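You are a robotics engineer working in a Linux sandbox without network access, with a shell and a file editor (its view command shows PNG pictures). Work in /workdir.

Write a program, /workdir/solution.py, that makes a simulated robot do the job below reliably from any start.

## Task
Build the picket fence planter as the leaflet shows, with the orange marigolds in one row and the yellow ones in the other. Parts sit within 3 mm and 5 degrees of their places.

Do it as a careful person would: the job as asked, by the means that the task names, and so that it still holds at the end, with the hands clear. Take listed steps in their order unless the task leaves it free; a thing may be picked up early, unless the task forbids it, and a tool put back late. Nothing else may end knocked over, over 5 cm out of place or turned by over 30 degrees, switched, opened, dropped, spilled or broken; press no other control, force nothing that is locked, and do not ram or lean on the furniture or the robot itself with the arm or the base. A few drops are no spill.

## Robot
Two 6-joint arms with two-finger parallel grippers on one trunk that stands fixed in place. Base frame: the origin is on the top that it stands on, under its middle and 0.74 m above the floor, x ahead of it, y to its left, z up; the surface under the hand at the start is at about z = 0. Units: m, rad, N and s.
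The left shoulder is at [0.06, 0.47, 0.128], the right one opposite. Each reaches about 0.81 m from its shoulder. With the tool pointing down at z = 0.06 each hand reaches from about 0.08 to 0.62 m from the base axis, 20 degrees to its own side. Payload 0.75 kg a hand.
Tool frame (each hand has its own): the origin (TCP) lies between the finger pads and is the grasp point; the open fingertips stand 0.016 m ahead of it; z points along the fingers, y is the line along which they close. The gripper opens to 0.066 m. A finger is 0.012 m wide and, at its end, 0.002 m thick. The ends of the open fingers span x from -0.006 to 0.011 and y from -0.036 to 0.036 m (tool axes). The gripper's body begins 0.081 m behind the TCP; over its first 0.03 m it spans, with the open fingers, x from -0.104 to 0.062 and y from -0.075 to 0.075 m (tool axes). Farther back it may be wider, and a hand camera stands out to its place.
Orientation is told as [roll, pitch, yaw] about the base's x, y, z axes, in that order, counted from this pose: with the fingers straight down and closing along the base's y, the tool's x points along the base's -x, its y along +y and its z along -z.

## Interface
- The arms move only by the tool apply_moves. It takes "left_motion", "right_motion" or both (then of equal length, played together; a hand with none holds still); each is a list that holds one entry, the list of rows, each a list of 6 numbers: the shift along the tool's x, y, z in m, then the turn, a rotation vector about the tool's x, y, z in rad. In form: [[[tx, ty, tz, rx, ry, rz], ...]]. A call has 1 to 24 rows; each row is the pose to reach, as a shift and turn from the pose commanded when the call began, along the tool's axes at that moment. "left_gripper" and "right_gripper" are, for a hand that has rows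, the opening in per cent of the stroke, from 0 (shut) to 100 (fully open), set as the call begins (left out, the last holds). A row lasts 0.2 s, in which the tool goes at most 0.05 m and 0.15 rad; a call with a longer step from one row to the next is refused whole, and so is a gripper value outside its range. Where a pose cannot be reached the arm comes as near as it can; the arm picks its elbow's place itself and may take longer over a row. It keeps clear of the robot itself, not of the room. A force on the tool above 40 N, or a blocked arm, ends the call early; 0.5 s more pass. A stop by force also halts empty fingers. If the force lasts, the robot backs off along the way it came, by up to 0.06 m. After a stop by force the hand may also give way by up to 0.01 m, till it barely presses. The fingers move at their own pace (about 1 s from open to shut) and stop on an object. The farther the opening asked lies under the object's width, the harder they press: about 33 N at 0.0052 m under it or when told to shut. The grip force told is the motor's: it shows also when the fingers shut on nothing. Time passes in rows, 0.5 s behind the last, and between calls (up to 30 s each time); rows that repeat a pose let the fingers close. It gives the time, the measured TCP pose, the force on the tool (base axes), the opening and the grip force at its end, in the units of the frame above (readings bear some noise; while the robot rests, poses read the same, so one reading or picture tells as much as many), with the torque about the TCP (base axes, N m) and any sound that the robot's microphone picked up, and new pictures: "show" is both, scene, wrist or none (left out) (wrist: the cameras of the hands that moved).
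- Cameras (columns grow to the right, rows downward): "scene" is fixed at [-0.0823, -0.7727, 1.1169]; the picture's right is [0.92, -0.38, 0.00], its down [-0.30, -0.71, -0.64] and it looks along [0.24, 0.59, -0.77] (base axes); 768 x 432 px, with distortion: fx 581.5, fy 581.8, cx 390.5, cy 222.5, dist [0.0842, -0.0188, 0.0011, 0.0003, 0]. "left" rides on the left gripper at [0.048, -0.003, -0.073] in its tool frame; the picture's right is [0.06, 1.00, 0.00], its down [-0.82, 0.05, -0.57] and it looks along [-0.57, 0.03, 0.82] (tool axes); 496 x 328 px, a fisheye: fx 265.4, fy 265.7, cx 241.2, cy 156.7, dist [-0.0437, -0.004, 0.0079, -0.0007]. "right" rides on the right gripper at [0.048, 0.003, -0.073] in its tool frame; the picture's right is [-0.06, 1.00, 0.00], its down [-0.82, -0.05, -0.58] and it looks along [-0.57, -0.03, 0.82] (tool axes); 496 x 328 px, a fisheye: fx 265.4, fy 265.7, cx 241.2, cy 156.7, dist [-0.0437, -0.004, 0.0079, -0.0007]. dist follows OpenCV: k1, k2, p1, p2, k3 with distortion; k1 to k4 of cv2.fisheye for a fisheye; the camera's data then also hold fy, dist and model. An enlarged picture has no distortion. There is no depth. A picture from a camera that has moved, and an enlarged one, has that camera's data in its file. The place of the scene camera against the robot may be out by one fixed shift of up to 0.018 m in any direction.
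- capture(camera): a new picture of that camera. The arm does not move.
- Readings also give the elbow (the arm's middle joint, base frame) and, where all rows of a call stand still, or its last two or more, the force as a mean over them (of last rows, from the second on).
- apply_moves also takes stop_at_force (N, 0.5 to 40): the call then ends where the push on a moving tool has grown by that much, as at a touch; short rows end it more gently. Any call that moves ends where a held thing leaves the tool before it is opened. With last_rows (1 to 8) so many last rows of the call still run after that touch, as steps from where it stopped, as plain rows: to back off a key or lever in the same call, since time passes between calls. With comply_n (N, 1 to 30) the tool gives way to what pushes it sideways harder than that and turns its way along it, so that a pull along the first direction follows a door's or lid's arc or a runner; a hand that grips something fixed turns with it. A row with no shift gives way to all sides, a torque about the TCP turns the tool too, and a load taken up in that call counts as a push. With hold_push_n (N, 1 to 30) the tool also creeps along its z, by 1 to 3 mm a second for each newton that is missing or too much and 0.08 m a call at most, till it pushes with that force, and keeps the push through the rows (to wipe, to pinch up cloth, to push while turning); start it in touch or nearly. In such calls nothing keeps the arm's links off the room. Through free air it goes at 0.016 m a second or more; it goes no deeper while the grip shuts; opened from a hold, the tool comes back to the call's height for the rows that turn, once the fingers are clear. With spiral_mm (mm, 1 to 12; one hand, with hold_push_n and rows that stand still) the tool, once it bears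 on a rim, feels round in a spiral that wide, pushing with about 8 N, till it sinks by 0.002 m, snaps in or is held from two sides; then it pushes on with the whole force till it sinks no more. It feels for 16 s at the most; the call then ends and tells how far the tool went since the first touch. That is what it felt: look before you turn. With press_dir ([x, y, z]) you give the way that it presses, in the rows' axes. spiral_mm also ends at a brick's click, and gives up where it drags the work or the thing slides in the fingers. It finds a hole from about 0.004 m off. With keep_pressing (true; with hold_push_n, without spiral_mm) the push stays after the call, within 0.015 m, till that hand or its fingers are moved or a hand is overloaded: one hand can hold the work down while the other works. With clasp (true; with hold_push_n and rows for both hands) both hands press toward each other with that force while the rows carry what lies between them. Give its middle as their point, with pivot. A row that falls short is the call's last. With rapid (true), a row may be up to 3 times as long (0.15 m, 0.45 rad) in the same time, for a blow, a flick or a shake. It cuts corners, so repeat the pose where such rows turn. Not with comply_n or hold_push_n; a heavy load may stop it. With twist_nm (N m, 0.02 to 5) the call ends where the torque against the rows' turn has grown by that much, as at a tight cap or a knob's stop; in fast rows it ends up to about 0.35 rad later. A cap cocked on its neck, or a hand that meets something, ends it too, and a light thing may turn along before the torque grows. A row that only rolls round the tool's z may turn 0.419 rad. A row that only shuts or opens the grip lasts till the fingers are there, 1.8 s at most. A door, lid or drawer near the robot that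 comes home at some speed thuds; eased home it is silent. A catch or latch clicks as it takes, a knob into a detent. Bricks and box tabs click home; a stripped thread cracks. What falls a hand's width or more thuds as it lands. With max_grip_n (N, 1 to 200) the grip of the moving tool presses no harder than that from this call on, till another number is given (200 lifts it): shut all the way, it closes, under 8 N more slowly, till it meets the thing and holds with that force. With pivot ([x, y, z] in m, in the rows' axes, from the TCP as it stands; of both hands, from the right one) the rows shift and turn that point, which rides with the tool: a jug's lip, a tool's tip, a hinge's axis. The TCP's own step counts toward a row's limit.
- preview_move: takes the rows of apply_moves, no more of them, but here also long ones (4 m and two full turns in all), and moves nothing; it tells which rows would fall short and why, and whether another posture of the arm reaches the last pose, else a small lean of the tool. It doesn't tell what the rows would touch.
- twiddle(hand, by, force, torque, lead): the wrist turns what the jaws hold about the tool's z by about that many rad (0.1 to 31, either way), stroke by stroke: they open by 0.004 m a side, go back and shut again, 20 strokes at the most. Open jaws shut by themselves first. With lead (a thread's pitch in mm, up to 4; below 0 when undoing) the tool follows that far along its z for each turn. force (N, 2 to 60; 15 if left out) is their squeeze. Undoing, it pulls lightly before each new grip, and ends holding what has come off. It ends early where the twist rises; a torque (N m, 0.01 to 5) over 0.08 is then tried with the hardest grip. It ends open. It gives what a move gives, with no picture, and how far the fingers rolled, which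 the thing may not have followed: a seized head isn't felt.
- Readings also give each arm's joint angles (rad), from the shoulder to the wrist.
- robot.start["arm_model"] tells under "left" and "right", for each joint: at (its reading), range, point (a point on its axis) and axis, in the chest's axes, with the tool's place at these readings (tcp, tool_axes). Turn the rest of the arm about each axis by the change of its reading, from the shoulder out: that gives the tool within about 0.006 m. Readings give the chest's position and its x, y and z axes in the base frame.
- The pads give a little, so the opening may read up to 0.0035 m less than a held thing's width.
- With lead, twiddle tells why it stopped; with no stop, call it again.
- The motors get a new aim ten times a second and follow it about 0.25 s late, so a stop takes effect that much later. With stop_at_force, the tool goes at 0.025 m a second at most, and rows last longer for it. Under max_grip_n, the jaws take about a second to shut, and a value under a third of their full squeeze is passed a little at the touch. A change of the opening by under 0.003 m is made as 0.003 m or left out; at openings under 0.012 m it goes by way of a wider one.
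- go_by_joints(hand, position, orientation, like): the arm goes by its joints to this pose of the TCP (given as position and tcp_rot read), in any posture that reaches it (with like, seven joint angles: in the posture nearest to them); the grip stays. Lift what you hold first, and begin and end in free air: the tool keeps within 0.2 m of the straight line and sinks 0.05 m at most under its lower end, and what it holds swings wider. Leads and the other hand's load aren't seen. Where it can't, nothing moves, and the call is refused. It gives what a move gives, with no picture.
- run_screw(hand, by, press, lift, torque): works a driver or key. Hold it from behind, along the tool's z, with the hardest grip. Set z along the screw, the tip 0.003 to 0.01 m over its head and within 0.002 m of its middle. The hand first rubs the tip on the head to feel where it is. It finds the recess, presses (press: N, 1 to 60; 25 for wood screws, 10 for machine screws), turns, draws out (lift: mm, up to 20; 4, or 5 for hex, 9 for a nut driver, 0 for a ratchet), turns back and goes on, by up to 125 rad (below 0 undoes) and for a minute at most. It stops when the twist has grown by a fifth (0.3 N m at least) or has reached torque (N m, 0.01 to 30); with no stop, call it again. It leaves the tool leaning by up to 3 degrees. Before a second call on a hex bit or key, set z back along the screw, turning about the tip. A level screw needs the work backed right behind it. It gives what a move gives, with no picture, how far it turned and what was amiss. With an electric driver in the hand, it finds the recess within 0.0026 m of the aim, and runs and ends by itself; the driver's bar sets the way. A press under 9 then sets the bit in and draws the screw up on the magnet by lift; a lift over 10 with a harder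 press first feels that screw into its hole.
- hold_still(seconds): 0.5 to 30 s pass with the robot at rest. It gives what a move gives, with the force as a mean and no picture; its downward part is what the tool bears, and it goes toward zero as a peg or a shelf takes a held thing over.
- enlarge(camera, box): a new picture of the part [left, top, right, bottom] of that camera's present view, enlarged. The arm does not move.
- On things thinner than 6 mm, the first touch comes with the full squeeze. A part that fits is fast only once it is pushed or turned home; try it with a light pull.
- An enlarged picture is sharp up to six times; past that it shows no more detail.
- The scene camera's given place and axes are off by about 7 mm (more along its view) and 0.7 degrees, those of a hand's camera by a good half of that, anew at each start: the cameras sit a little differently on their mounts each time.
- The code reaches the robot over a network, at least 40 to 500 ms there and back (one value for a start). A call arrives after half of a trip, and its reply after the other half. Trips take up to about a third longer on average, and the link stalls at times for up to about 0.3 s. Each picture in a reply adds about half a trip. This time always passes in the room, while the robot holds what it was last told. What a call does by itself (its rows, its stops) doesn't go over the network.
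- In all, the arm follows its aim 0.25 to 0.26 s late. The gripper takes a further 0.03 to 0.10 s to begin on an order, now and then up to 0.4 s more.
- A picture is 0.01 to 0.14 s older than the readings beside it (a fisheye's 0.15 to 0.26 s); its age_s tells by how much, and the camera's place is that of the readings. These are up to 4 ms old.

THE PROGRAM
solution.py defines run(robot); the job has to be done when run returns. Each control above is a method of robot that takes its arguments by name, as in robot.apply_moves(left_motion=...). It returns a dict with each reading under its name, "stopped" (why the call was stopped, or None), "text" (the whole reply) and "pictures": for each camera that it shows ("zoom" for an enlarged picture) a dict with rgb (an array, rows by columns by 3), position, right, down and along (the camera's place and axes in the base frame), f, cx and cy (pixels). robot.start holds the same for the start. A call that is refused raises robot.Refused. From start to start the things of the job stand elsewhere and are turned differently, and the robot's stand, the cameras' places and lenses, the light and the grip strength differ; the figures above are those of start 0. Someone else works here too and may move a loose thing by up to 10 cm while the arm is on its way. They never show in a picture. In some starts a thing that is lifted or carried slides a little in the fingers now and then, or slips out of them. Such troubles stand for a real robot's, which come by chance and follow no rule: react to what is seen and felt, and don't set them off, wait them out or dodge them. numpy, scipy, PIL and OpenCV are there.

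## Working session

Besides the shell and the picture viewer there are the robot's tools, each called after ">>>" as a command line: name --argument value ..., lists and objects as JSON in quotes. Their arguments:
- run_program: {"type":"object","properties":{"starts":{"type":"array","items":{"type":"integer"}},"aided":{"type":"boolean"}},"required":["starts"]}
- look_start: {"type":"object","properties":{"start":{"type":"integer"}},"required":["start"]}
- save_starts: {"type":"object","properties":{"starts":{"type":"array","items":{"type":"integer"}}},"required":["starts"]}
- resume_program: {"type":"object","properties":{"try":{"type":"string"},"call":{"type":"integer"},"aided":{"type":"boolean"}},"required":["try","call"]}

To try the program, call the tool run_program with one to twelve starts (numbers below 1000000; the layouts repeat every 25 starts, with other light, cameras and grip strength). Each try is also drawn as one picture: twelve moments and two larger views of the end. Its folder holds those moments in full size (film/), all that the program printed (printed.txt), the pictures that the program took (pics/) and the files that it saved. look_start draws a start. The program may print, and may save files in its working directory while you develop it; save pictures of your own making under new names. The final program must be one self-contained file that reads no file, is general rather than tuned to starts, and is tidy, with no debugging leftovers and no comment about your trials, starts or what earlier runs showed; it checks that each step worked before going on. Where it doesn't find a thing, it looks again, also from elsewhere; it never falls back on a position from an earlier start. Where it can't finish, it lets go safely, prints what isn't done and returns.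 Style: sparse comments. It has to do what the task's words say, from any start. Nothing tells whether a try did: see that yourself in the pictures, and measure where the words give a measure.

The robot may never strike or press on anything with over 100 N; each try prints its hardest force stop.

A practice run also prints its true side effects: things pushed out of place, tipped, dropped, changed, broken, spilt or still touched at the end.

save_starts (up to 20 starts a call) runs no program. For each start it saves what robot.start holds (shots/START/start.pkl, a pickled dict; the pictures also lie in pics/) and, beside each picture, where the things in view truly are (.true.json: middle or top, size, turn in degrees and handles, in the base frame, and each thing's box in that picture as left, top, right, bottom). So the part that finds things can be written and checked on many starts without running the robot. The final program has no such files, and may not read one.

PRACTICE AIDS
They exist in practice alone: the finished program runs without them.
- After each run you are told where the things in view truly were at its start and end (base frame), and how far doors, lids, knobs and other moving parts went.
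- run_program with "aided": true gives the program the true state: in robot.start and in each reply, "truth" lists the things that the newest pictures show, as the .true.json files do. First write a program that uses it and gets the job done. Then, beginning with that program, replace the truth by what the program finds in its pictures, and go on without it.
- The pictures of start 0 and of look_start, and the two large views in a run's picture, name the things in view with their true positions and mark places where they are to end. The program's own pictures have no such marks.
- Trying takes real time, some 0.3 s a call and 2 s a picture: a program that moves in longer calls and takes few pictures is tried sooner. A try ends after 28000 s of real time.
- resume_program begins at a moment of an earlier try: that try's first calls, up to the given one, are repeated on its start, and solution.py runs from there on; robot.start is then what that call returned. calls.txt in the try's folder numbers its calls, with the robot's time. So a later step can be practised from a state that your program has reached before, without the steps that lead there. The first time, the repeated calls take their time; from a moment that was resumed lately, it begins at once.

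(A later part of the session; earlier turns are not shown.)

```bash
cd /workdir && cat src/e_scene.py src/f_motion.py
```

```text
# ---------------------------------------------------------------- what is where

Look = namedtuple("Look", "arm q view gap other_q other_bodies")
Mark = namedtuple("Mark", "arm q spot seen weight")
ON_TABLE = vec(5 * MM, 5 * MM, 0.5 * MM, 0.003, 0.003, 0.05)
CELL = 4 * MM
GRID = np.stack(np.meshgrid(np.arange(-0.1, 0.9, CELL), np.arange(-0.8, 0.64, CELL), [0], indexing="ij"), -1)[:, :, 0]


class Spot:
    """A place where a thing rests."""

    def __init__(self, T):
        self.pose = T


class Thing:
    """A thing at a spot, in a hand or on another thing."""

    def __init__(self, kind, parent=None, local=None):
        self.kind, self.parent, self.local, self.last = kind, parent, local, None

    @property
    def known(self):
        return self.parent is not None and getattr(self.parent, "known", True)

    @property
    def pose(self):
        return self.parent.pose @ self.local

    def put(self, T, parent=None):
        self.parent = parent or Spot(T)
        self.local = inv(self.parent.pose) @ T

    def forget(self):
        if self.known:
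            self.last = self.pose
        self.parent = None

    def points(self, step=12 * MM):
        return place(self.pose, self.kind.hull.skin(step))


def level(T):
    return flat(T[0, 3], T[1, 3], yaw_of(T))


def stalk_pose(shape, heart, axis):
    return pose(heart - shape.heart * axis, frame(axis, vec(1e-4, 0, -1)))


class Scene:
    """The things on the table and the calibration of both arms, from the hands' pictures."""

    def __init__(self, robot):
        self.robot = robot
        self.arms = [Arm(self.call, robot.start, name) for name in ("left", "right")]
        self.base, self.block, self.leaflet, self.carton = map(Thing, (BASE, BLOCK, LEAFLET, CARTON))
        self.stands = [Thing(STAND), Thing(STAND)]
        self.holders = [Thing(LONG_HOLDER), Thing(SHORT_HOLDER)]
        self.panels = [Thing(kind, holder, pose(vec(0, y, 8) * MM))
                       for kind, holder in zip((LONG, SHORT), self.holders) for y in (28, -28)]
        self.flowers = [Thing(kind) for kind in (ORANGE, YELLOW) for _ in range(3)]
        self.things = [self.block, self.leaflet, self.base, *self.holders, *self.stands, self.carton,
                       *self.panels, *self.flowers]
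        self.parts = [self.block, *self.panels, *self.flowers]
        self.marks = []

    def call(self, control, **arguments):
        try:
            reply = getattr(self.robot, control)(**arguments)
        except self.robot.Refused as refusal:
            raise Trouble(f"{control} was refused: {refusal}") from refusal
        if "left_position" in reply:
            for arm in self.arms:
                arm.read(reply)
        return reply

    def other(self, arm):
        return self.arms[arm is self.arms[0]]

    def look(self, arm, points=None):
        view, other = arm.picture(points), self.other(arm)
        return Look(arm, arm.chain.inverse(view.told @ inv(arm.told_mount)), view, arm.gap, other.q, other.bodies())

    def blockers(self, skip):
        return [(t.kind.hull, t.pose, 0.8 * MM) for t in self.things if t.known and t not in skip]

    def sight(self, look, skip, camera=None):
        camera = look.arm.tool(look.q) @ look.arm.eye if camera is None else camera
        robot = [(fingers_shape(round(look.gap / MM)), camera @ inv(look.arm.eye)), *look.other_bodies]
        return Sight(look.view, camera, [(*body, 1.5 * MM) for body in robot] + self.blockers(skip))

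    def mark(self, look, thing, fit):
        """Takes a thing at rest as a landmark."""
        seen = inv(look.arm.tool(look.q) @ look.arm.eye) @ fit.pose
        A = adjoint(inv(seen))
        jitter = A @ np.diag(np.repeat([0.2 * MM, 0.0006], 3) ** 2) @ A.T + np.diag(np.repeat([0.1 * MM, 0.001], 3) ** 2)
        self.marks.append(Mark(look.arm, look.q, thing.parent, seen, fit.info @ np.linalg.inv(np.eye(6) + jitter @ fit.info)))

    def adjust(self, rounds=1):
        """Fits the arms' errors and the landmarks' places to all the marks."""
        spots = list(dict.fromkeys(mark.spot for mark in self.marks))
        stiff = np.diag(np.r_[Arm.SPREAD, Arm.SPREAD, np.ones(3 * len(spots))] ** -2)
        weights = np.array([mark.weight for mark in self.marks])
        for _ in range(rounds):
            J, miss = np.zeros((len(self.marks), 6, len(stiff))), np.zeros((len(self.marks), 6))
            for k, (arm, q, spot, seen, _) in enumerate(self.marks):
                flange = arm.chain.forward(q + arm.offsets)
                back = inv(flange @ arm.mount @ seen)
                first, place_at = 18 * self.arms.index(arm), 36 + 3 * spots.index(spot)
                J[k, :, first:first + 18] = np.hstack([
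                    adjoint(back @ pose(arm.chain.shoulder)),
                    adjoint(back @ pose(flange[:3, 3])) @ arm.chain.jacobian(q + arm.offsets), adjoint(inv(seen))])
                J[k, [0, 1, 5], place_at + np.arange(3)] = -1
                miss[k] = untwist(back @ inv(arm.stand) @ spot.pose)
            errors = np.r_[self.arms[0].errors, self.arms[1].errors, np.zeros(3 * len(spots))]
            trust = np.ones(len(J))
            for power in (0.5, 0.5, 0.5, 0.5, 1, 1, 1, 1):
                weighted = ((weights * trust[:, None, None]) @ J).reshape(-1, len(stiff)).T
                step = np.linalg.solve(weighted @ J.reshape(-1, len(stiff)) + stiff, weighted @ miss.ravel() - stiff @ errors)
                left = miss - J @ step
                trust = (1 + np.einsum("ki,kij,kj->k", left, weights, left) / 20) ** -power
            for arm, new in zip(self.arms, (errors + step)[:36].reshape(2, 18)):
                arm.calibrate(new)
            for spot, move in zip(spots, step[36:].reshape(-1, 3)):
                spot.pose = spot.pose @ flat(*move)

    def spot_block(self, look):
        """Finds the block by its colour in one picture, which needs no calibration."""
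        sight, fits = self.sight(look, self.things), []
        eye = sight.camera[:3, 3]
        for blob in look.view.blobs("green", 1 + 2 * int(look.view.f / 70)):
            rays = look.view.rays(blob) @ sight.camera[:3, :3].T
            if rays[:, 2].max() > -0.35 or not look.view.inside(blob).all():
                continue
            outline = eye + rays * (BLOCK_TOP / 2 - eye[2]) / rays[:, 2:]
            (x, y), sides, angle = cv2.minAreaRect((outline[:, :2] / MM).astype(np.float32))
            if 120 < max(sides) < 230 and 45 < min(sides) < 125:
                guess = flat(x * MM, y * MM, (angle + 90 * (sides[1] > sides[0])) * DEG)
                if self.block.known:
                    guess = nearest(guess, HALF_TURNS, self.block.pose)
                fit = fit_edges([sight], BLOCK.shape, guess, vec(6 * MM, 6 * MM, 12 * MM, 0.06, 0.06, 0.08), 20 * MM)
                fits.append(fit_edges([sight], BLOCK.shape, fit.pose, (8 * MM, 0.05)))
        fit = max(fits, key=lambda f: f.share * f.count, default=None)
        if fit is None or fit.share < 0.6 or fit.count < 160:
            return False
        if not self.block.known:
            self.block.put(level(fit.pose))
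        self.mark(look, self.block, fit)
        self.adjust(3)
        return True


def nearest(T, turns, goal):
    return min((T @ turn for turn in turns), key=lambda option: norm(option[:3, :3] - goal[:3, :3]))


class Survey:
    """Finds things in a set of overview pictures."""

    def __init__(self, scene, looks):
        self.scene, self.looks, self.plans = scene, looks, {}
        self.sights = [scene.sight(look, scene.things) for look in looks]
        self.clear = [self.clear_pixels(sight) for sight in self.sights]

    @staticmethod
    def clear_pixels(sight):
        width, height = sight.view.size.astype(int)
        pixels = np.stack(np.meshgrid(np.arange(1.5, width, 4), np.arange(1.5, height, 4)), axis=-1)
        seen = in_sight(sight, place(sight.camera, sight.view.rays(pixels.reshape(-1, 2))))
        return cv2.resize(seen.reshape(pixels.shape[:2]).astype(np.float32), (width, height))

    def plan(self, colour, z):
        """From above: the share of the pictures that show this colour at the height z."""
        if (colour, z) not in self.plans:
            total = np.zeros((*GRID.shape[:2], 2), np.float32)
            for sight, clear in zip(self.sights, self.clear):
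                points = place(inv(sight.camera), GRID + z * EZ)
                both = sample(np.dstack([sight.view.mask(colour) * clear, clear]), sight.view.project(points))
                total += both * ((sight.camera[2, 3] - z) / norm(points, axis=2, keepdims=True)) ** 2
            self.plans[colour, z] = total[..., 0] / (total[..., 1] + 0.1)
        return self.plans[colour, z]

    def places(self, patches, yaws):
        """The likeliest places of a thing with these patches of colour."""
        radius = 5 + int(max(norm(p[:, :2], axis=1).max() for _, group in patches for p in group) * MM / CELL)
        scores = []
        for yaw in yaws:
            layers = []
            for colour, group in patches:
                stamp = np.zeros((2 * radius + 1,) * 2, np.uint8)
                for patch in group:
                    corners = place(flat(0, 0, yaw), patch)[:, 1::-1] * MM / CELL + radius
                    cv2.fillConvexPoly(stamp, cv2.convexHull(np.rint(corners * 16).astype(np.int32)), 1, shift=4)
                rim = cv2.dilate(stamp, np.ones((7, 7))) - stamp
                kernel = stamp / stamp.sum() - (colour != "table") * 0.8 * rim / rim.sum()
                layers.append(cv2.filter2D(self.plan(colour, round(group[0][0, 2]) * MM), -1, kernel))
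            scores.append(np.prod(np.maximum(layers, 0), axis=0) ** (1 / len(layers)))
        best, turn = np.max(scores, axis=0), np.argmax(scores, axis=0)
        peaks = np.argwhere((best == ndimage.maximum_filter(best, 9)) & (best > 0.12))
        peaks = sorted(map(tuple, peaks), key=lambda cell: -best[cell])[:6]
        return [(best[cell], flat(*GRID[cell][:2], yaws[turn[cell]])) for cell in peaks]

    def fit(self, thing, spread, reach):
        sights = [self.scene.sight(look, [thing]) for look in self.looks]
        points = thing.points(25 * MM)
        sights.sort(key=lambda s: -in_sight(s, points).mean() / norm(s.camera[:3, 3] - points.mean(axis=0)))
        return fit_edges(sights[:5], thing.kind.shape, thing.pose, spread, reach)

    def taken(self, thing):
        others = [t for t in self.scene.things if t.known and thing not in (t, t.parent)]
        middle = place(thing.pose, [4 * MM * EZ])
        return any(t.kind.hull.distance(place(inv(t.pose), middle))[0] < 0 for t in others)

    def find(self, thing):
        riders = [t for t in self.scene.things if t.parent is thing]
        patches = list(thing.kind.patches) + [(colour, [place(t.local, p * MM) / MM for p in group])
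                                              for t in riders for colour, group in t.kind.patches[-1:]]
        found = []
        span = PI if thing.kind is LEAFLET else PI / 2
        for score, T in self.places(patches, np.arange(-span, span, 5 * DEG) + (0 if thing.last is None else yaw_of(thing.last))):
            thing.put(T)
            if not self.taken(thing) and score > 0.75 * max([f[1] for f in found], default=0):
                fit = self.fit(thing, ON_TABLE * 1.5, 18 * MM)
                found.append((fit.share + score, score, level(fit.pose)))
        merit, score, T = max(found, key=lambda f: f[0], default=(0, 0, None))
        thing.parent = None
        if merit > 0.6:
            thing.put(T)
        return merit - score, score

    def hearts(self, colour):
        """Places where the sight lines of flower heads meet, the best supported first."""
        lines = []
        for sight in self.sights:
            for blob in sight.view.blobs(colour, 3):
                centre, radius = cv2.minEnclosingCircle(blob)
                if radius > 3.5:
                    lines.append((sight.camera[:3, 3], sight.camera[:3, :3] @ sight.view.rays(centre), radius / sight.view.f))
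        if not lines:
            return
        eyes, rays, sizes = map(np.array, zip(*lines))
        across = np.eye(3) - rays[:, :, None] * rays[:, None]

        def meet(index):
            low = 0.002 * np.outer(EZ, EZ)
            return np.linalg.solve(across[index].sum(axis=0) + low,
                                   np.einsum("kij,kj->i", across[index], eyes[index]) + low @ EZ * 17 * MM)

        points = np.array([meet([i, j]) for i in range(len(eyes)) for j in range(i + 1)])
        offsets = points[(points[:, 2] > 5 * MM) & (points[:, 2] < 0.2)][:, None] - eyes
        miss, radii = norm(cross(offsets, rays), axis=2), np.sum(offsets * rays, axis=2) * sizes
        support = np.exp(-0.5 * (miss / (4 * MM)) ** 2) * (radii > 9 * MM) * (radii < 32 * MM)
        while support.size and support.sum(axis=1).max() > 0.5:
            best = support.sum(axis=1).argmax()
            yield meet(np.flatnonzero(support[best] >= 0.3 * support[best].max()))
            support[:, miss[best] < 12 * MM] = 0
            support[best] = 0

    @cached_property
    def thin_green(self):
        return [thin_green(sight.view, 9) for sight in self.sights]

    def stem_axis(self, flower, heart):
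        shape = flower.kind.shape
        axes = np.array([heading(yaw) * np.cos(rise) + EZ * np.sin(rise) for rise in np.arange(-88, 90, 4) * DEG
                         for yaw in np.arange(0, 2 * PI, 2.5 * DEG / np.cos(rise))])
        axes = axes[heart[2] - shape.heart * axes[:, 2] > -5 * MM]
        points = heart - axes[:, None] * np.linspace(0.025, shape.heart - 5 * MM, 10)[:, None]
        green, count = 0, 0.3
        for look, image, unhidden in zip(self.looks, self.thin_green, self.clear):
            sight = self.scene.sight(look, [flower])
            if in_sight(sight, heart[None])[0]:
                pixels = sight.view.project(place(inv(sight.camera), points))
                clear = sample(unhidden, pixels)
                green, count = green + sample(image, pixels) * clear, count + clear
        return axes[np.sqrt(green / count + np.zeros(points.shape[:2])).mean(axis=1).argmax()]

    def find_flowers(self, kind, least_share):
        out = []
        for heart in self.hearts(kind.shape.colour):
            flower = next((f for f in self.scene.flowers if f.kind is kind and not f.known), None)
            if flower is None:
                break
            if any(shape.distance(place(inv(T), heart[None]))[0] < 6 * MM for shape, T, _ in self.scene.blockers([])):
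                continue
            flower.put(stalk_pose(kind.shape, heart, self.stem_axis(flower, heart)))
            fit = self.fit(flower, (5 * MM, 0.06), 12 * MM)
            flower.parent = None
            out.append(fit.share)
            if fit.share > least_share:
                flower.put(pose(fit.pose[:3, 3], frame(fit.pose[:3, 2], -EZ)))
        return out


def thin_green(view, width):
    red, blue, _ = view.chroma
    green = np.clip(-blue - 1.5 * red, 0, None) * (red < 0.22)
    ridge = cv2.morphologyEx(green.astype(np.float32), cv2.MORPH_TOPHAT, np.ones((width, width)))
    return cv2.GaussianBlur(np.clip(ridge / 0.2 - 0.25, 0, 1), (0, 0), 1)


# ---------------------------------------------------------------- free space

FAR = 30 * MM
LEVERS = vec(0.6, 0.6, 0.45, 0.2, 0.25, 0.12)
UNSEEN = Shape([slab(1000, 1000, (-10, 150)), stack(((460, 1000), 1000, 0), ((580, 1000), 1000, 280))])
WALL = Shape([slab((0, 500), 1000, (0, 1500))])


class Room:
    """The obstacles as one arm meets them."""

    def __init__(self, scene, arm, skip=(), alone=False, coming=()):
        self.arm = arm
        bodies = [(t.kind.hull, t.pose) for t in scene.things if t.known and t not in skip and t.parent is not arm]
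        bodies += [*coming, (POLE, pose()), arm.bodies()[0]] + scene.other(arm).bodies()[:1 if alone else 4]
        if scene.leaflet.known:
            bodies.append((WALL, pose((scene.leaflet.pose[0, 3] + 0.11) * EX)))
        else:
            bodies.append((UNSEEN, pose()))
        self.bodies = [(shape, inv(T)) for shape, T in bodies]

    def around(self, points, berth=0.0, floor=0.0):
        """The distance from the points to the nearest obstacle, up to FAR."""
        berth = np.broadcast_to(berth, len(points))
        room = min(FAR, (points[:, 2] - berth).min() - floor)
        middle = (points.min(axis=0) + points.max(axis=0)) / 2
        radius = norm(points - middle, axis=1).max() + berth.max()
        for shape, back in self.bodies:
            centre = place(back, middle)
            if room > 0 and norm(centre - np.clip(centre, shape.low, shape.high)) < radius + room:
                local = place(back, points)
                near = np.all(np.maximum(shape.low - local, local - shape.high) < (room + berth)[:, None], axis=1)
                if near.any():
                    room = min(room, (shape.distance(local[near]) - berth[near]).min())
        return room

    def hand(self, T, gap, floor=0.0):
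        points, berth = hand_skin(round(gap / MM))
        return self.around(place(T, points), berth, floor)

    def forearm(self, q):
        _, _, forearm, tool = self.arm.limbs(q)
        own = FOREARM.distance(place(inv(forearm) @ tool, np.vstack([PALM[0], PALM[3]]) * MM)).min()
        return min(self.around(place(forearm, FOREARM.skin(30 * MM)), 5 * MM), 3 * own)

    def posture(self, q):
        arm, T = self.arm, self.arm.tool(q)
        room = min(self.hand(T, arm.gap), self.forearm(q))
        if arm.load:
            room = min(room, self.around(place(T @ arm.load.local, arm.load.kind.hull.skin(8 * MM))))
        return room

    def route(self, goal, effort):
        """Corners of a free way through joint space, or None."""
        arm, start = self.arm, self.arm.q
        ends = [(q, self.posture(q) - 2 * MM) for q in (start, goal)]
        least_ease = min(0, arm.ease(start) - 0.02)

        def length(a, b):
            return norm((b - a) * LEVERS)

        def free(a, b, berth=22 * MM):
            line = rng.permutation(np.linspace(a, b, 2 + int(length(a, b) / berth))[1:])
            return all(arm.ease(q) > least_ease for q in line) and all(
                self.posture(q) > min(berth, *(room + 0.1 * length(q, end) for end, room in ends)) for q in line)

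        for lift in np.outer((0, 0.15, 0.3, 0.5), np.eye(6)[1]):
            for vias in ([start - lift], [goal - lift], [start - lift, goal - lift]) if lift.any() else [[]]:
                if all(free(a, b) for a, b in zip([start] + vias, vias + [goal])):
                    return vias + [goal]
        trees = [[[start]], [[goal]]]
        for _ in range(effort):
            trees.reverse()
            aim = rng.choice([start, goal, (start + goal) / 2]) + rng.normal(size=6) * 0.5 + vec(0, -0.4, 0.1, 0, 0, 0)
            path = min(trees[0], key=lambda p: length(p[-1], aim))
            path = path[:rng.integers(len(path)) + 1] if rng.random() < 0.3 else path
            q = path[-1] + (aim - path[-1]) * min(1, rng.uniform(0.02, 0.2) / length(path[-1], aim))
            if free(path[-1], q, 15 * MM):
                trees[0].append(path + [q])
                rest = min(trees[1], key=lambda p: length(p[-1], q))
                if free(q, rest[-1], 15 * MM):
                    corners = (path + [q] + rest[::-1])[::1 if path[0] is start else -1]
                    for k in range(len(corners) - 2, 0, -1):
                        if free(corners[k - 1], corners[k + 1]):
                            del corners[k]
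                    return corners[1:]
        return None


def gaze(arm, eye, target, radius, roll, aside):
    """The tool pose that shows a ball around the target as far above the fingertips as it can."""
    ahead, up = unit(target - eye), np.clip(0.6 - radius / norm(target - eye), 0.08, 0.3)
    return pose(eye, frame(ahead, cross(EZ, ahead)) @ rot(EZ * roll) @ rot(EY * aside) @ rot(EX * -up)) @ inv(arm.eye)


def vantages(scene, arm, groups, skip, earlier, distance):
    """Postures that have each group of points in sight, at an angle to the earlier looks; best first."""
    groups = [group[::1 + len(group) // 50] for group in groups]
    points, room = np.vstack(groups), Room(scene, arm)
    weights = np.concatenate([np.full(len(group), weight / len(group)) for group, weight in zip(groups, (3, 2))])
    target, radius = (points.min(axis=0) + points.max(axis=0)) / 2, 0.4 * norm(np.ptp(points, axis=0))
    blockers = [(shape, T, 3 * MM) for shape, T, *_ in scene.blockers(skip) + scene.other(arm).bodies()]
    before = [unit((look.arm.tool(look.q) @ look.arm.eye)[:3, 3] - target) for look in earlier]
    extent = np.cov(groups[0].T)
    options = []
    for yaw, rise, stretch in itertools.product(np.arange(24) * PI / 12, np.arange(20, 86, 13) * DEG, (0.8, 1, 1.25, 1.6)):
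        out = heading(yaw) * np.cos(rise) + EZ * np.sin(rise)
        eye = target + out * distance * stretch
        postures = (arm.solve(gaze(arm, eye, target, radius, roll, aside), 0.12)
                    for roll, aside in ((0, 0), (0.7, 0), (-0.7, 0), (0, 0.4), (0, -0.4), (1.5, 0), (-1.5, 0)))
        q = next((q for q in postures if q is not None), None) if norm(eye - arm.chain.shoulder) < 0.73 else None
        if q is not None:
            tool = arm.tool(q)
            seen = in_sight(Sight(arm.lens, tool @ arm.eye, [(fingers_shape(66), tool, MM)] + blockers), points)
            fresh = min([np.arccos(np.clip(out @ b, -1, 1)) for b in before] + [1.0])
            broadside = np.sqrt(1 - out @ extent @ out / np.trace(extent))
            merit = weights @ seen + 1.5 * fresh + broadside - abs(np.log(stretch)) - 0.05 * norm(q - arm.q)
            options.append((merit + rng.normal() * 0.05, q))
    options.sort(key=lambda option: -option[0])
    return (q for _, q in options if room.posture(q) > 25 * MM)
```

```bash
cd /workdir && cat src/g_plan.py dev/hooks.py
```

```text
# ---------------------------------------------------------------- choosing grips

Seat = namedtuple("Seat", "parent local entry hover stops")
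Placing = namedtuple("Placing", "cost seat local stop")
Pick = namedtuple("Pick", "cost arm part grip turn")
Meeting = namedtuple("Meeting", "cost q grip turn")
NO_WAY = Placing(np.inf, None, None, None)
BACK_OFF = 50 * MM
HAND_OVER = 2.5


def backed(T, by):
    return T @ pose(-by * EZ)


def sits(part, seat):
    off, feet = nearest(inv(seat.parent.pose @ seat.local) @ part.pose, part.kind.turns, pose()), part.kind.hull.feet
    return norm(place(off, feet) - feet, axis=1).max() < 3 * MM and off[2, 2] > np.cos(5.5 * DEG)


def strain(room, stations, floor=0.0):
    """The cost of passing through stations, each a tool pose and an opening; infinite if barred."""
    arm, postures, space = room.arm, [], FAR
    for T, _ in stations:
        postures.append(arm.solve(T))
        if postures[-1] is None or np.abs(postures[-1] - postures[0]).max() > 1.2:
            return np.inf
    for T, gap in stations:
        space = min(space, room.hand(T, gap, floor))
        if space < 0.8 * MM:
            return np.inf
    if any(room.forearm(q) < 6 * MM for q in postures):
        return np.inf
    return 4 * max(0.3 - min(map(arm.ease, postures)), 0) + 2 * max(1 - space / (4.5 * MM), 0)


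class Planner:
    """Finds ways for one kind of part into its seats, with hand-overs where one arm cannot do it all."""

    def __init__(self, scene, kind, seats=(), coming=(), skip=()):
        self.scene, self.kind, self.seats, self.coming = scene, kind, seats, coming
        self.rooms = {arm: Room(scene, arm, skip, True, coming) for arm in scene.arms}
        self.known = {}

    def recall(self, work, arm, grip, *more):
        key = work.__name__, arm, grip.pose.tobytes(), more
            self.known[key] = work(arm, grip, *more)

    def try_seat(self, arm, grip, seat, local):
        home = seat.parent.pose @ local @ grip.pose
        best = NO_WAY
        if arm.solve(shifted(home, seat.hover * EZ)) is not None:
            for stop, extra in seat.stops:
                T, loose = shifted(home, stop * EZ), grip.loose
                if extra < best.cost:
                    cost = extra + strain(self.rooms[arm], [
                        (T, loose), (T, grip.width), (backed(T, 20 * MM), loose), (backed(T, BACK_OFF), loose),
                        (shifted(home, (stop + seat.hover) / 2 * EZ), loose), (shifted(home, seat.hover * EZ), loose)])
                    best = min(best, Placing(cost, seat, local, stop), key=lambda p: p.cost)
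        return best

    def placing(self, arm, grip):
        return min((self.try_seat(arm, grip, seat, seat.local @ turn) for seat in self.seats for turn in self.kind.turns),
                   key=lambda p: p.cost)

    def offers(self, arm, grip):
        """Postures in which the arm holds the part out to the other one."""
        middle, rolls, postures = place(inv(grip.pose), self.kind.hull.middle), range(0, 360, 45), []
        for spot, yaw, pitch, roll in itertools.product(((0.26, 0, 0.26), (0.33, 0, 0.28)), (40, 65, 90, 115), (25, 45, 65), rolls):
            R = rot(EZ * -arm.side * yaw * DEG) @ rot(EY * -pitch * DEG) @ DOWN @ rot(EZ * roll * DEG)
            postures.append(arm.solve(pose(spot - R @ middle, R), 0.2))
        return sorted((q for q in postures if q is not None), key=lambda q: -arm.ease(q))

    def meeting(self, arm, held, grip):
        taker, (points, berth) = self.scene.other(arm), hand_skin(round(grip.opening / MM))
        for turn in self.kind.turns:
            relative = inv(held.pose) @ turn @ grip.pose
            if norm(place(relative, FINGERTIP * EZ) - FINGERTIP * EZ) < 17 * MM:
                continue
            offers = [q for q in self.recall(self.offers, arm, held) if taker.solve(arm.tool(q) @ relative, 0.2) is not None]
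            if offers and all((hand_shape(round(gap / MM)).distance(place(backed(relative, by), points)) - berth).min() > 5 * MM
                              for gap in (held.width, held.loose) for by in (0, BACK_OFF / 2)):
                for q in offers:
                    given, taken = arm.tool(q), arm.tool(q) @ relative
                    if all(strain(self.rooms[who], [(T, STROKE), (backed(T, BACK_OFF), STROKE)]) < 0.5
                           for who, T in ((arm, given), (taker, taken))):
                        return q, turn
        return None

    def hand_over(self, arm, held, more):
        """The best hand-over after which the part gets home with so many more of them at most."""
        taker = self.scene.other(arm)
        ranked = sorted(((grip.cost + self.onward(taker, grip, more), grip) for grip in self.kind.grips), key=lambda r: r[0])
        for cost, grip in ranked[:30]:
            met = self.meeting(arm, held, grip) if cost < np.inf else None
            if met:
                return Meeting(cost + HAND_OVER, met[0], grip, met[1])
        return Meeting(np.inf, None, None, None)

    def onward(self, arm, grip, hand_overs):
        if not self.seats:
            return 0.0
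        cost = self.recall(self.placing, arm, grip).cost
        if hand_overs and cost > HAND_OVER + 0.5:
            cost = min(cost, self.recall(self.hand_over, arm, grip, hand_overs - 1).cost)
        return cost

    def picks(self, part, arm):
        room = Room(self.scene, arm, [part], True, self.coming)
        for grip in self.kind.grips:
            options = []
            for turn in self.kind.turns:
                T = part.pose @ turn @ grip.pose
                if T[2, 2] < -0.3 and abs(T[2, 1]) < 0.75:
                    stations = [(backed(T, by), grip.opening) for by in (0, 20 * MM, BACK_OFF)]
                    stations += [(T, grip.width), (shifted(T, BACK_OFF * EZ), grip.width)]
                    options.append(Pick(grip.cost + 3 * abs(T[2, 1]) + strain(room, stations, -2 * MM), arm, part, grip, turn))
            yield from sorted((p for p in options if p.cost < np.inf), key=lambda p: p.cost)[:1]

    def pick(self, parts):
        picks = sorted((p for part in parts for arm in self.scene.arms for p in self.picks(part, arm)), key=lambda p: p.cost)
        best, least = None, np.inf
        for hand_overs in range(3):
            for pick in picks:
                if pick.cost + hand_overs * (HAND_OVER + 0.5) + 0.2 < least:
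                    total = pick.cost + self.onward(pick.arm, pick.grip, hand_overs)
                    if total < least:
                        best, least = pick._replace(cost=total), total
        return best


class Planting:
    """Chooses the rows and the order of the holes so that no flower bars the way for a later one."""
    KINDS = (ORANGE, YELLOW)
    LAYOUTS = [frozenset((hole, (hole // 3 + swap) % 2) for hole in range(6)) for swap in (0, 1)]

    def __init__(self, scene):
        stops = [(BLOCK_TOP - depth * MM, cost) for depth, cost in ((28, 0), (20, 0.2), (15, 0.7), (11, 1.6))]
        self.scene = scene
        self.seats = [Seat(scene.block, pose(hole - BLOCK_TOP * EZ), BLOCK_TOP, BLOCK_TOP + 48 * MM, stops) for hole in HOLES]

    @cache
    def effort(self, hole, colour, planted):
        scene, kind = self.scene, self.KINDS[colour]
        coming = [(self.KINDS[c].hull, scene.block.pose @ self.seats[h].local) for h, c in planted]
        planner = Planner(scene, kind, [self.seats[hole]], coming, scene.flowers)
        costs = []
        for arm in scene.arms:
            costs.append(9.0)
            for grip in sorted(kind.grips, key=lambda g: g.cost):
                if grip.pose[2, 2] < 0 and grip.cost + 0.5 < costs[-1]:
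                    costs[-1] = min(costs[-1], grip.cost + planner.placing(arm, grip).cost)
        return min(costs) + 0.3 * min(max(costs), 4)

    def choices(self, planted, layout):
        """The flowers that may come next, each with the least effort to finish after it."""
        wanted = layout - planted
        return [(self.effort(*step, planted) + min(self.choices(planted | {step}, layout), default=[0])[0], step)
                for step in wanted if step[1] == min(colour for _, colour in wanted)]

    def next(self):
        """The kind of flower that is due and its holes; None when all are in."""
        standing = {(hole, self.KINDS[1] is flower.kind) for hole, seat in enumerate(self.seats)
                    for flower in self.scene.flowers if flower.known and sits(flower, seat)}
        most = max(len(layout & standing) for layout in self.LAYOUTS)
        choices = sorted(choice for layout in self.LAYOUTS if len(layout & standing) == most
                         for choice in self.choices(layout & standing, layout))
        if not choices:
            return None
        holes = {hole for effort, (hole, _) in choices if effort < choices[0][0] + 0.6}
        return self.KINDS[choices[0][1][1]], [self.seats[hole] for hole in sorted(holes)]


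def clear_seats(scene, arm, kind):
    """Free places on the table where the arm can lay a part down; the roomiest first."""
    room, skin = Room(scene, arm, alone=True), kind.hull.skin(12 * MM)
    spots = [(arm.chain.shoulder * (1, 1, 0) + out * heading(-arm.side * yaw * DEG), -arm.side * yaw * DEG)
             for out in (0.36, 0.4, 0.32, 0.44, 0.28, 0.48) for yaw in range(-10, 100, 8)]
    for berth, turn in itertools.product((50, 35, 20), (0, 0.8, -0.8, 1.6, -1.6)):
        for spot, yaw in spots:
            T = flat(*spot[:2], yaw + turn)
            if (abs(spot[1]) < 0.5 and norm(spot - scene.base.pose[:3, 3]) > 0.22
                    and room.around(place(T @ kind.rest, skin), berth * MM, -1) > 0):
                yield Seat(Spot(T), kind.rest, 0, BACK_OFF, [(3 * MM, 0)])


# ================================================================ development hooks
import pickle, time, traceback, sys
np.set_printoptions(precision=2, suppress=True, linewidth=200)
_LOG = open('dbg.txt', 'w'); _S = dict(t=0, n=0, pic=0, b=None)
def dbg(*a):
    print('%4.0f c%d' % (_S['t'], _S['n']), *a, file=_LOG, flush=True)
class Rec:
    def __init__(s, robot):
        s.r = robot; s.start = robot.start; s.Refused = robot.Refused; s.f = open('log.pkl', 'wb'); s.put('start', {}, robot.start)
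    def put(s, n, k, r):
        r = dict(r); r.pop('text', None); r['pictures'] = {c: {a: b for a, b in p.items() if a != 'rgb'} for c, p in r.get('pictures', {}).items()}
        pickle.dump((n, k, r), s.f); s.f.flush()
    def __getattr__(s, n):
        def f(**k):
            r = getattr(s.r, n)(**k); _S['n'] += 1; _S['t'] = r.get('t', _S['t'])
            snd = [l for l in r.get('text', '').splitlines() if any(w in l.lower() for w in ('sound', 'heard', 'leant', 'out of reach', 'touch', 'slip', 'slid'))]
            if snd or r.get('stopped'): dbg('!!', r.get('stopped'), snd)
            s.put(n, k, r); return r
        return f
def _draw(s, items):
    im = np.ascontiguousarray(s.view.smooth[..., ::-1].astype(np.uint8))
    for k, (sh, T) in enumerate(items):
        for p in edge_frames(s, sh, T)[0]:
            cv2.circle(im, tuple(int(round(c)) for c in p * 16), 8, [(0, 0, 255), (0, 255, 255)][k % 2], -1, cv2.LINE_AA, 4)
    return im
_NAMES = {k.shape: k.name for k in globals().values() if isinstance(k, Kind)}
_fit = fit_edges
def fit_edges(sights, shape, guess, spread, reach=6 * MM, *kw):
    f = _fit(sights, shape, guess, spread, reach, *kw); who = sys._getframe(1).f_code.co_name; tag = ''
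    _S.setdefault('fits', []).append(f)
    if who == 'landmark' and not reach:
        if f.share < .5: tag = _save(sights, shape, f.pose)
        dbg('  mark', _NAMES.get(shape, '?'), 'sh %.2f n %d' % (f.share, f.count), (untwist(inv(_S['g']) @ f.pose) * 1000).round(1), tag)
    if who == 'find_fingers': dbg('  fingers %.2f' % f.share)
    _S['g'] = guess
    return f
def _save(sights, shape, T):
    _S['pic'] += 1; tag = 'fit%03d.jpg' % _S['pic']; ims = [_draw(s, [(shape, T)]) for s in sights]
    cv2.imwrite(tag, np.hstack([np.pad(i, ((0, 496 - min(496, i.shape[0])), (0, 0), (0, 0)))[:496] for i in ims])); return tag
_RF = open('refits.pkl', 'wb'); _vi = View.__init__
def _v(s, *a): _vi(s, *a); s.id = _S['n']
View.__init__ = _v
_refit = Observer.refit
def refit(s, part, sights, *a, **k):
    pickle.dump(dict(n=_S['n'], who=sys._getframe(1).f_code.co_name, kind=part.kind.name, pose=part.pose, a=a, k=k, S=[(x.view.id, x.view.cast, x.camera, [(b.planes, T, g) for b, T, g in x.blockers]) for x in sights]), _RF); _RF.flush()
    _S['fits'] = []; r = _refit(s, part, sights, *a, **k); F = _S['fits']; b = next(f for f in F if f.pose is _S['g'])
    dbg('  ' + sys._getframe(1).f_code.co_name, part.kind.name, 'OK' if r is not None else 'BAD', 'sh %.2f n %d last %.2f/%d tries %d' % (b.share, b.count, F[-1].share, F[-1].count, len(F) - 1), (untwist(inv(part.pose) @ b.pose) * 1000).round(1), _save(sights, part.kind.shape, b.pose))
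    return r
Observer.refit = refit
def _spy(cls, name, before=None, after=None):
    old = getattr(cls, name)
    def new(*a, **k):
        if before: dbg(name, before(*a, **k))
        t = time.process_time(); r = old(*a, **k)
        if after: dbg(name, '->', after(r, *a), 'cpu %.1f' % (time.process_time() - t))
        return r
    new.__name__ = name; setattr(cls, name, new)
def _g(g): return 'tip%s z%s x%s w%.0f' % ((place(g.pose, FINGERTIP * EZ) * 1000).round(), g.pose[:3, 2].round(2), g.pose[:3, 0].round(1), g.width * 1000)
_spy(Planner, 'pick', after=lambda r, *a: r and '%s %s cost %.2f %s at %s' % (r.arm.name, r.part.kind.name, r.cost, _g(r.grip), (r.part.pose[:3, 3] * 1000).round()))
_spy(Builder, 'insert', before=lambda s, a, p: '%s cost %.2f stop %.0f at %s' % (a.name, p.cost, p.stop * 1000, (p.local[:3, 3] * 1000).round()))
_spy(Builder, 'hand_over', before=lambda s, a, m: '%s cost %.2f %s' % (a.name, m.cost, _g(m.grip)))
_spy(Observer, 'check', after=lambda r, s, w, p, *a: 'SEATED ' + p.kind.name)
_spy(Builder, 'set_down', after=lambda r, *a: '')
_spy(Observer, 'search', before=lambda s: [t.kind.name for t in s.scene.things if not t.known])
_spy(Arm, 'jaws', after=lambda r, a, *x: '%s gap %.1f' % (a.name, a.gap * 1000))
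_spy(Survey, 'find', after=lambda r, s, t, *x: '%s %s %s' % (t.kind.name, np.array(r), (t.pose[:2, 3] * 1000).round() if t.known else None))
_spy(Survey, 'find_flowers', after=lambda r, *a: np.array(r))
_steer = Arm.steer
def steer(a, T, *x, **k):
    _steer(a, T, *x, **k); P = place(a.load.local, [(0, 0, 0)]) if a.load else [FINGERTIP * EZ]
    dbg('     steer', sys._getframe(1).f_code.co_name, 'z %.1f' % (place(T, P)[0, 2] * 1000), (a.miss(T, P)[0] * 1000).round(1), (a.trim * 1000).round(), (a.windup[1:3] * 1000).round(), (a.friction[:, 1:3].T.ravel() * 1000).round())
Arm.steer = steer
_tr = Trouble.__init__
def _ti(s, *a):
    dbg('TROUBLE', *a, [f.name for f in traceback.extract_stack()[-6:-1] if f.name not in ('new', 'steer')]); _tr(s, *a)
    if _S['b']: dump(_S['b'].scene, 'tr%d.pkl' % _S['n'])
Trouble.__init__ = _ti
def dump(sc, name):
    pickle.dump(dict(arms=[(a.errors, a.eye) for a in sc.arms], things=[t.pose if t.known else None for t in sc.things], q=[(a.q, a.gap, a.load and sc.things.index(a.load), a.grip and tuple(a.grip)) for a in sc.arms]), open(name, 'wb'))
_cal = Builder.calibrate
def _c(s):
    _S['b'] = s; _cal(s); dump(s.scene, 'state.pkl')
    for a in s.scene.arms: dbg(a.name, (a.errors * 1000).round(1))
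    if MODE == 'survey': raise KeyboardInterrupt
Builder.calibrate = _c
_run = run
def run(robot):
    try: _run(Rec(robot))
    except KeyboardInterrupt: pass
    except Exception: dbg(traceback.format_exc()); print(traceback.format_exc()[-600:])
    if _S['b']: dump(_S['b'].scene, 'end.pkl')
    dbg('cpu', time.process_time())
```

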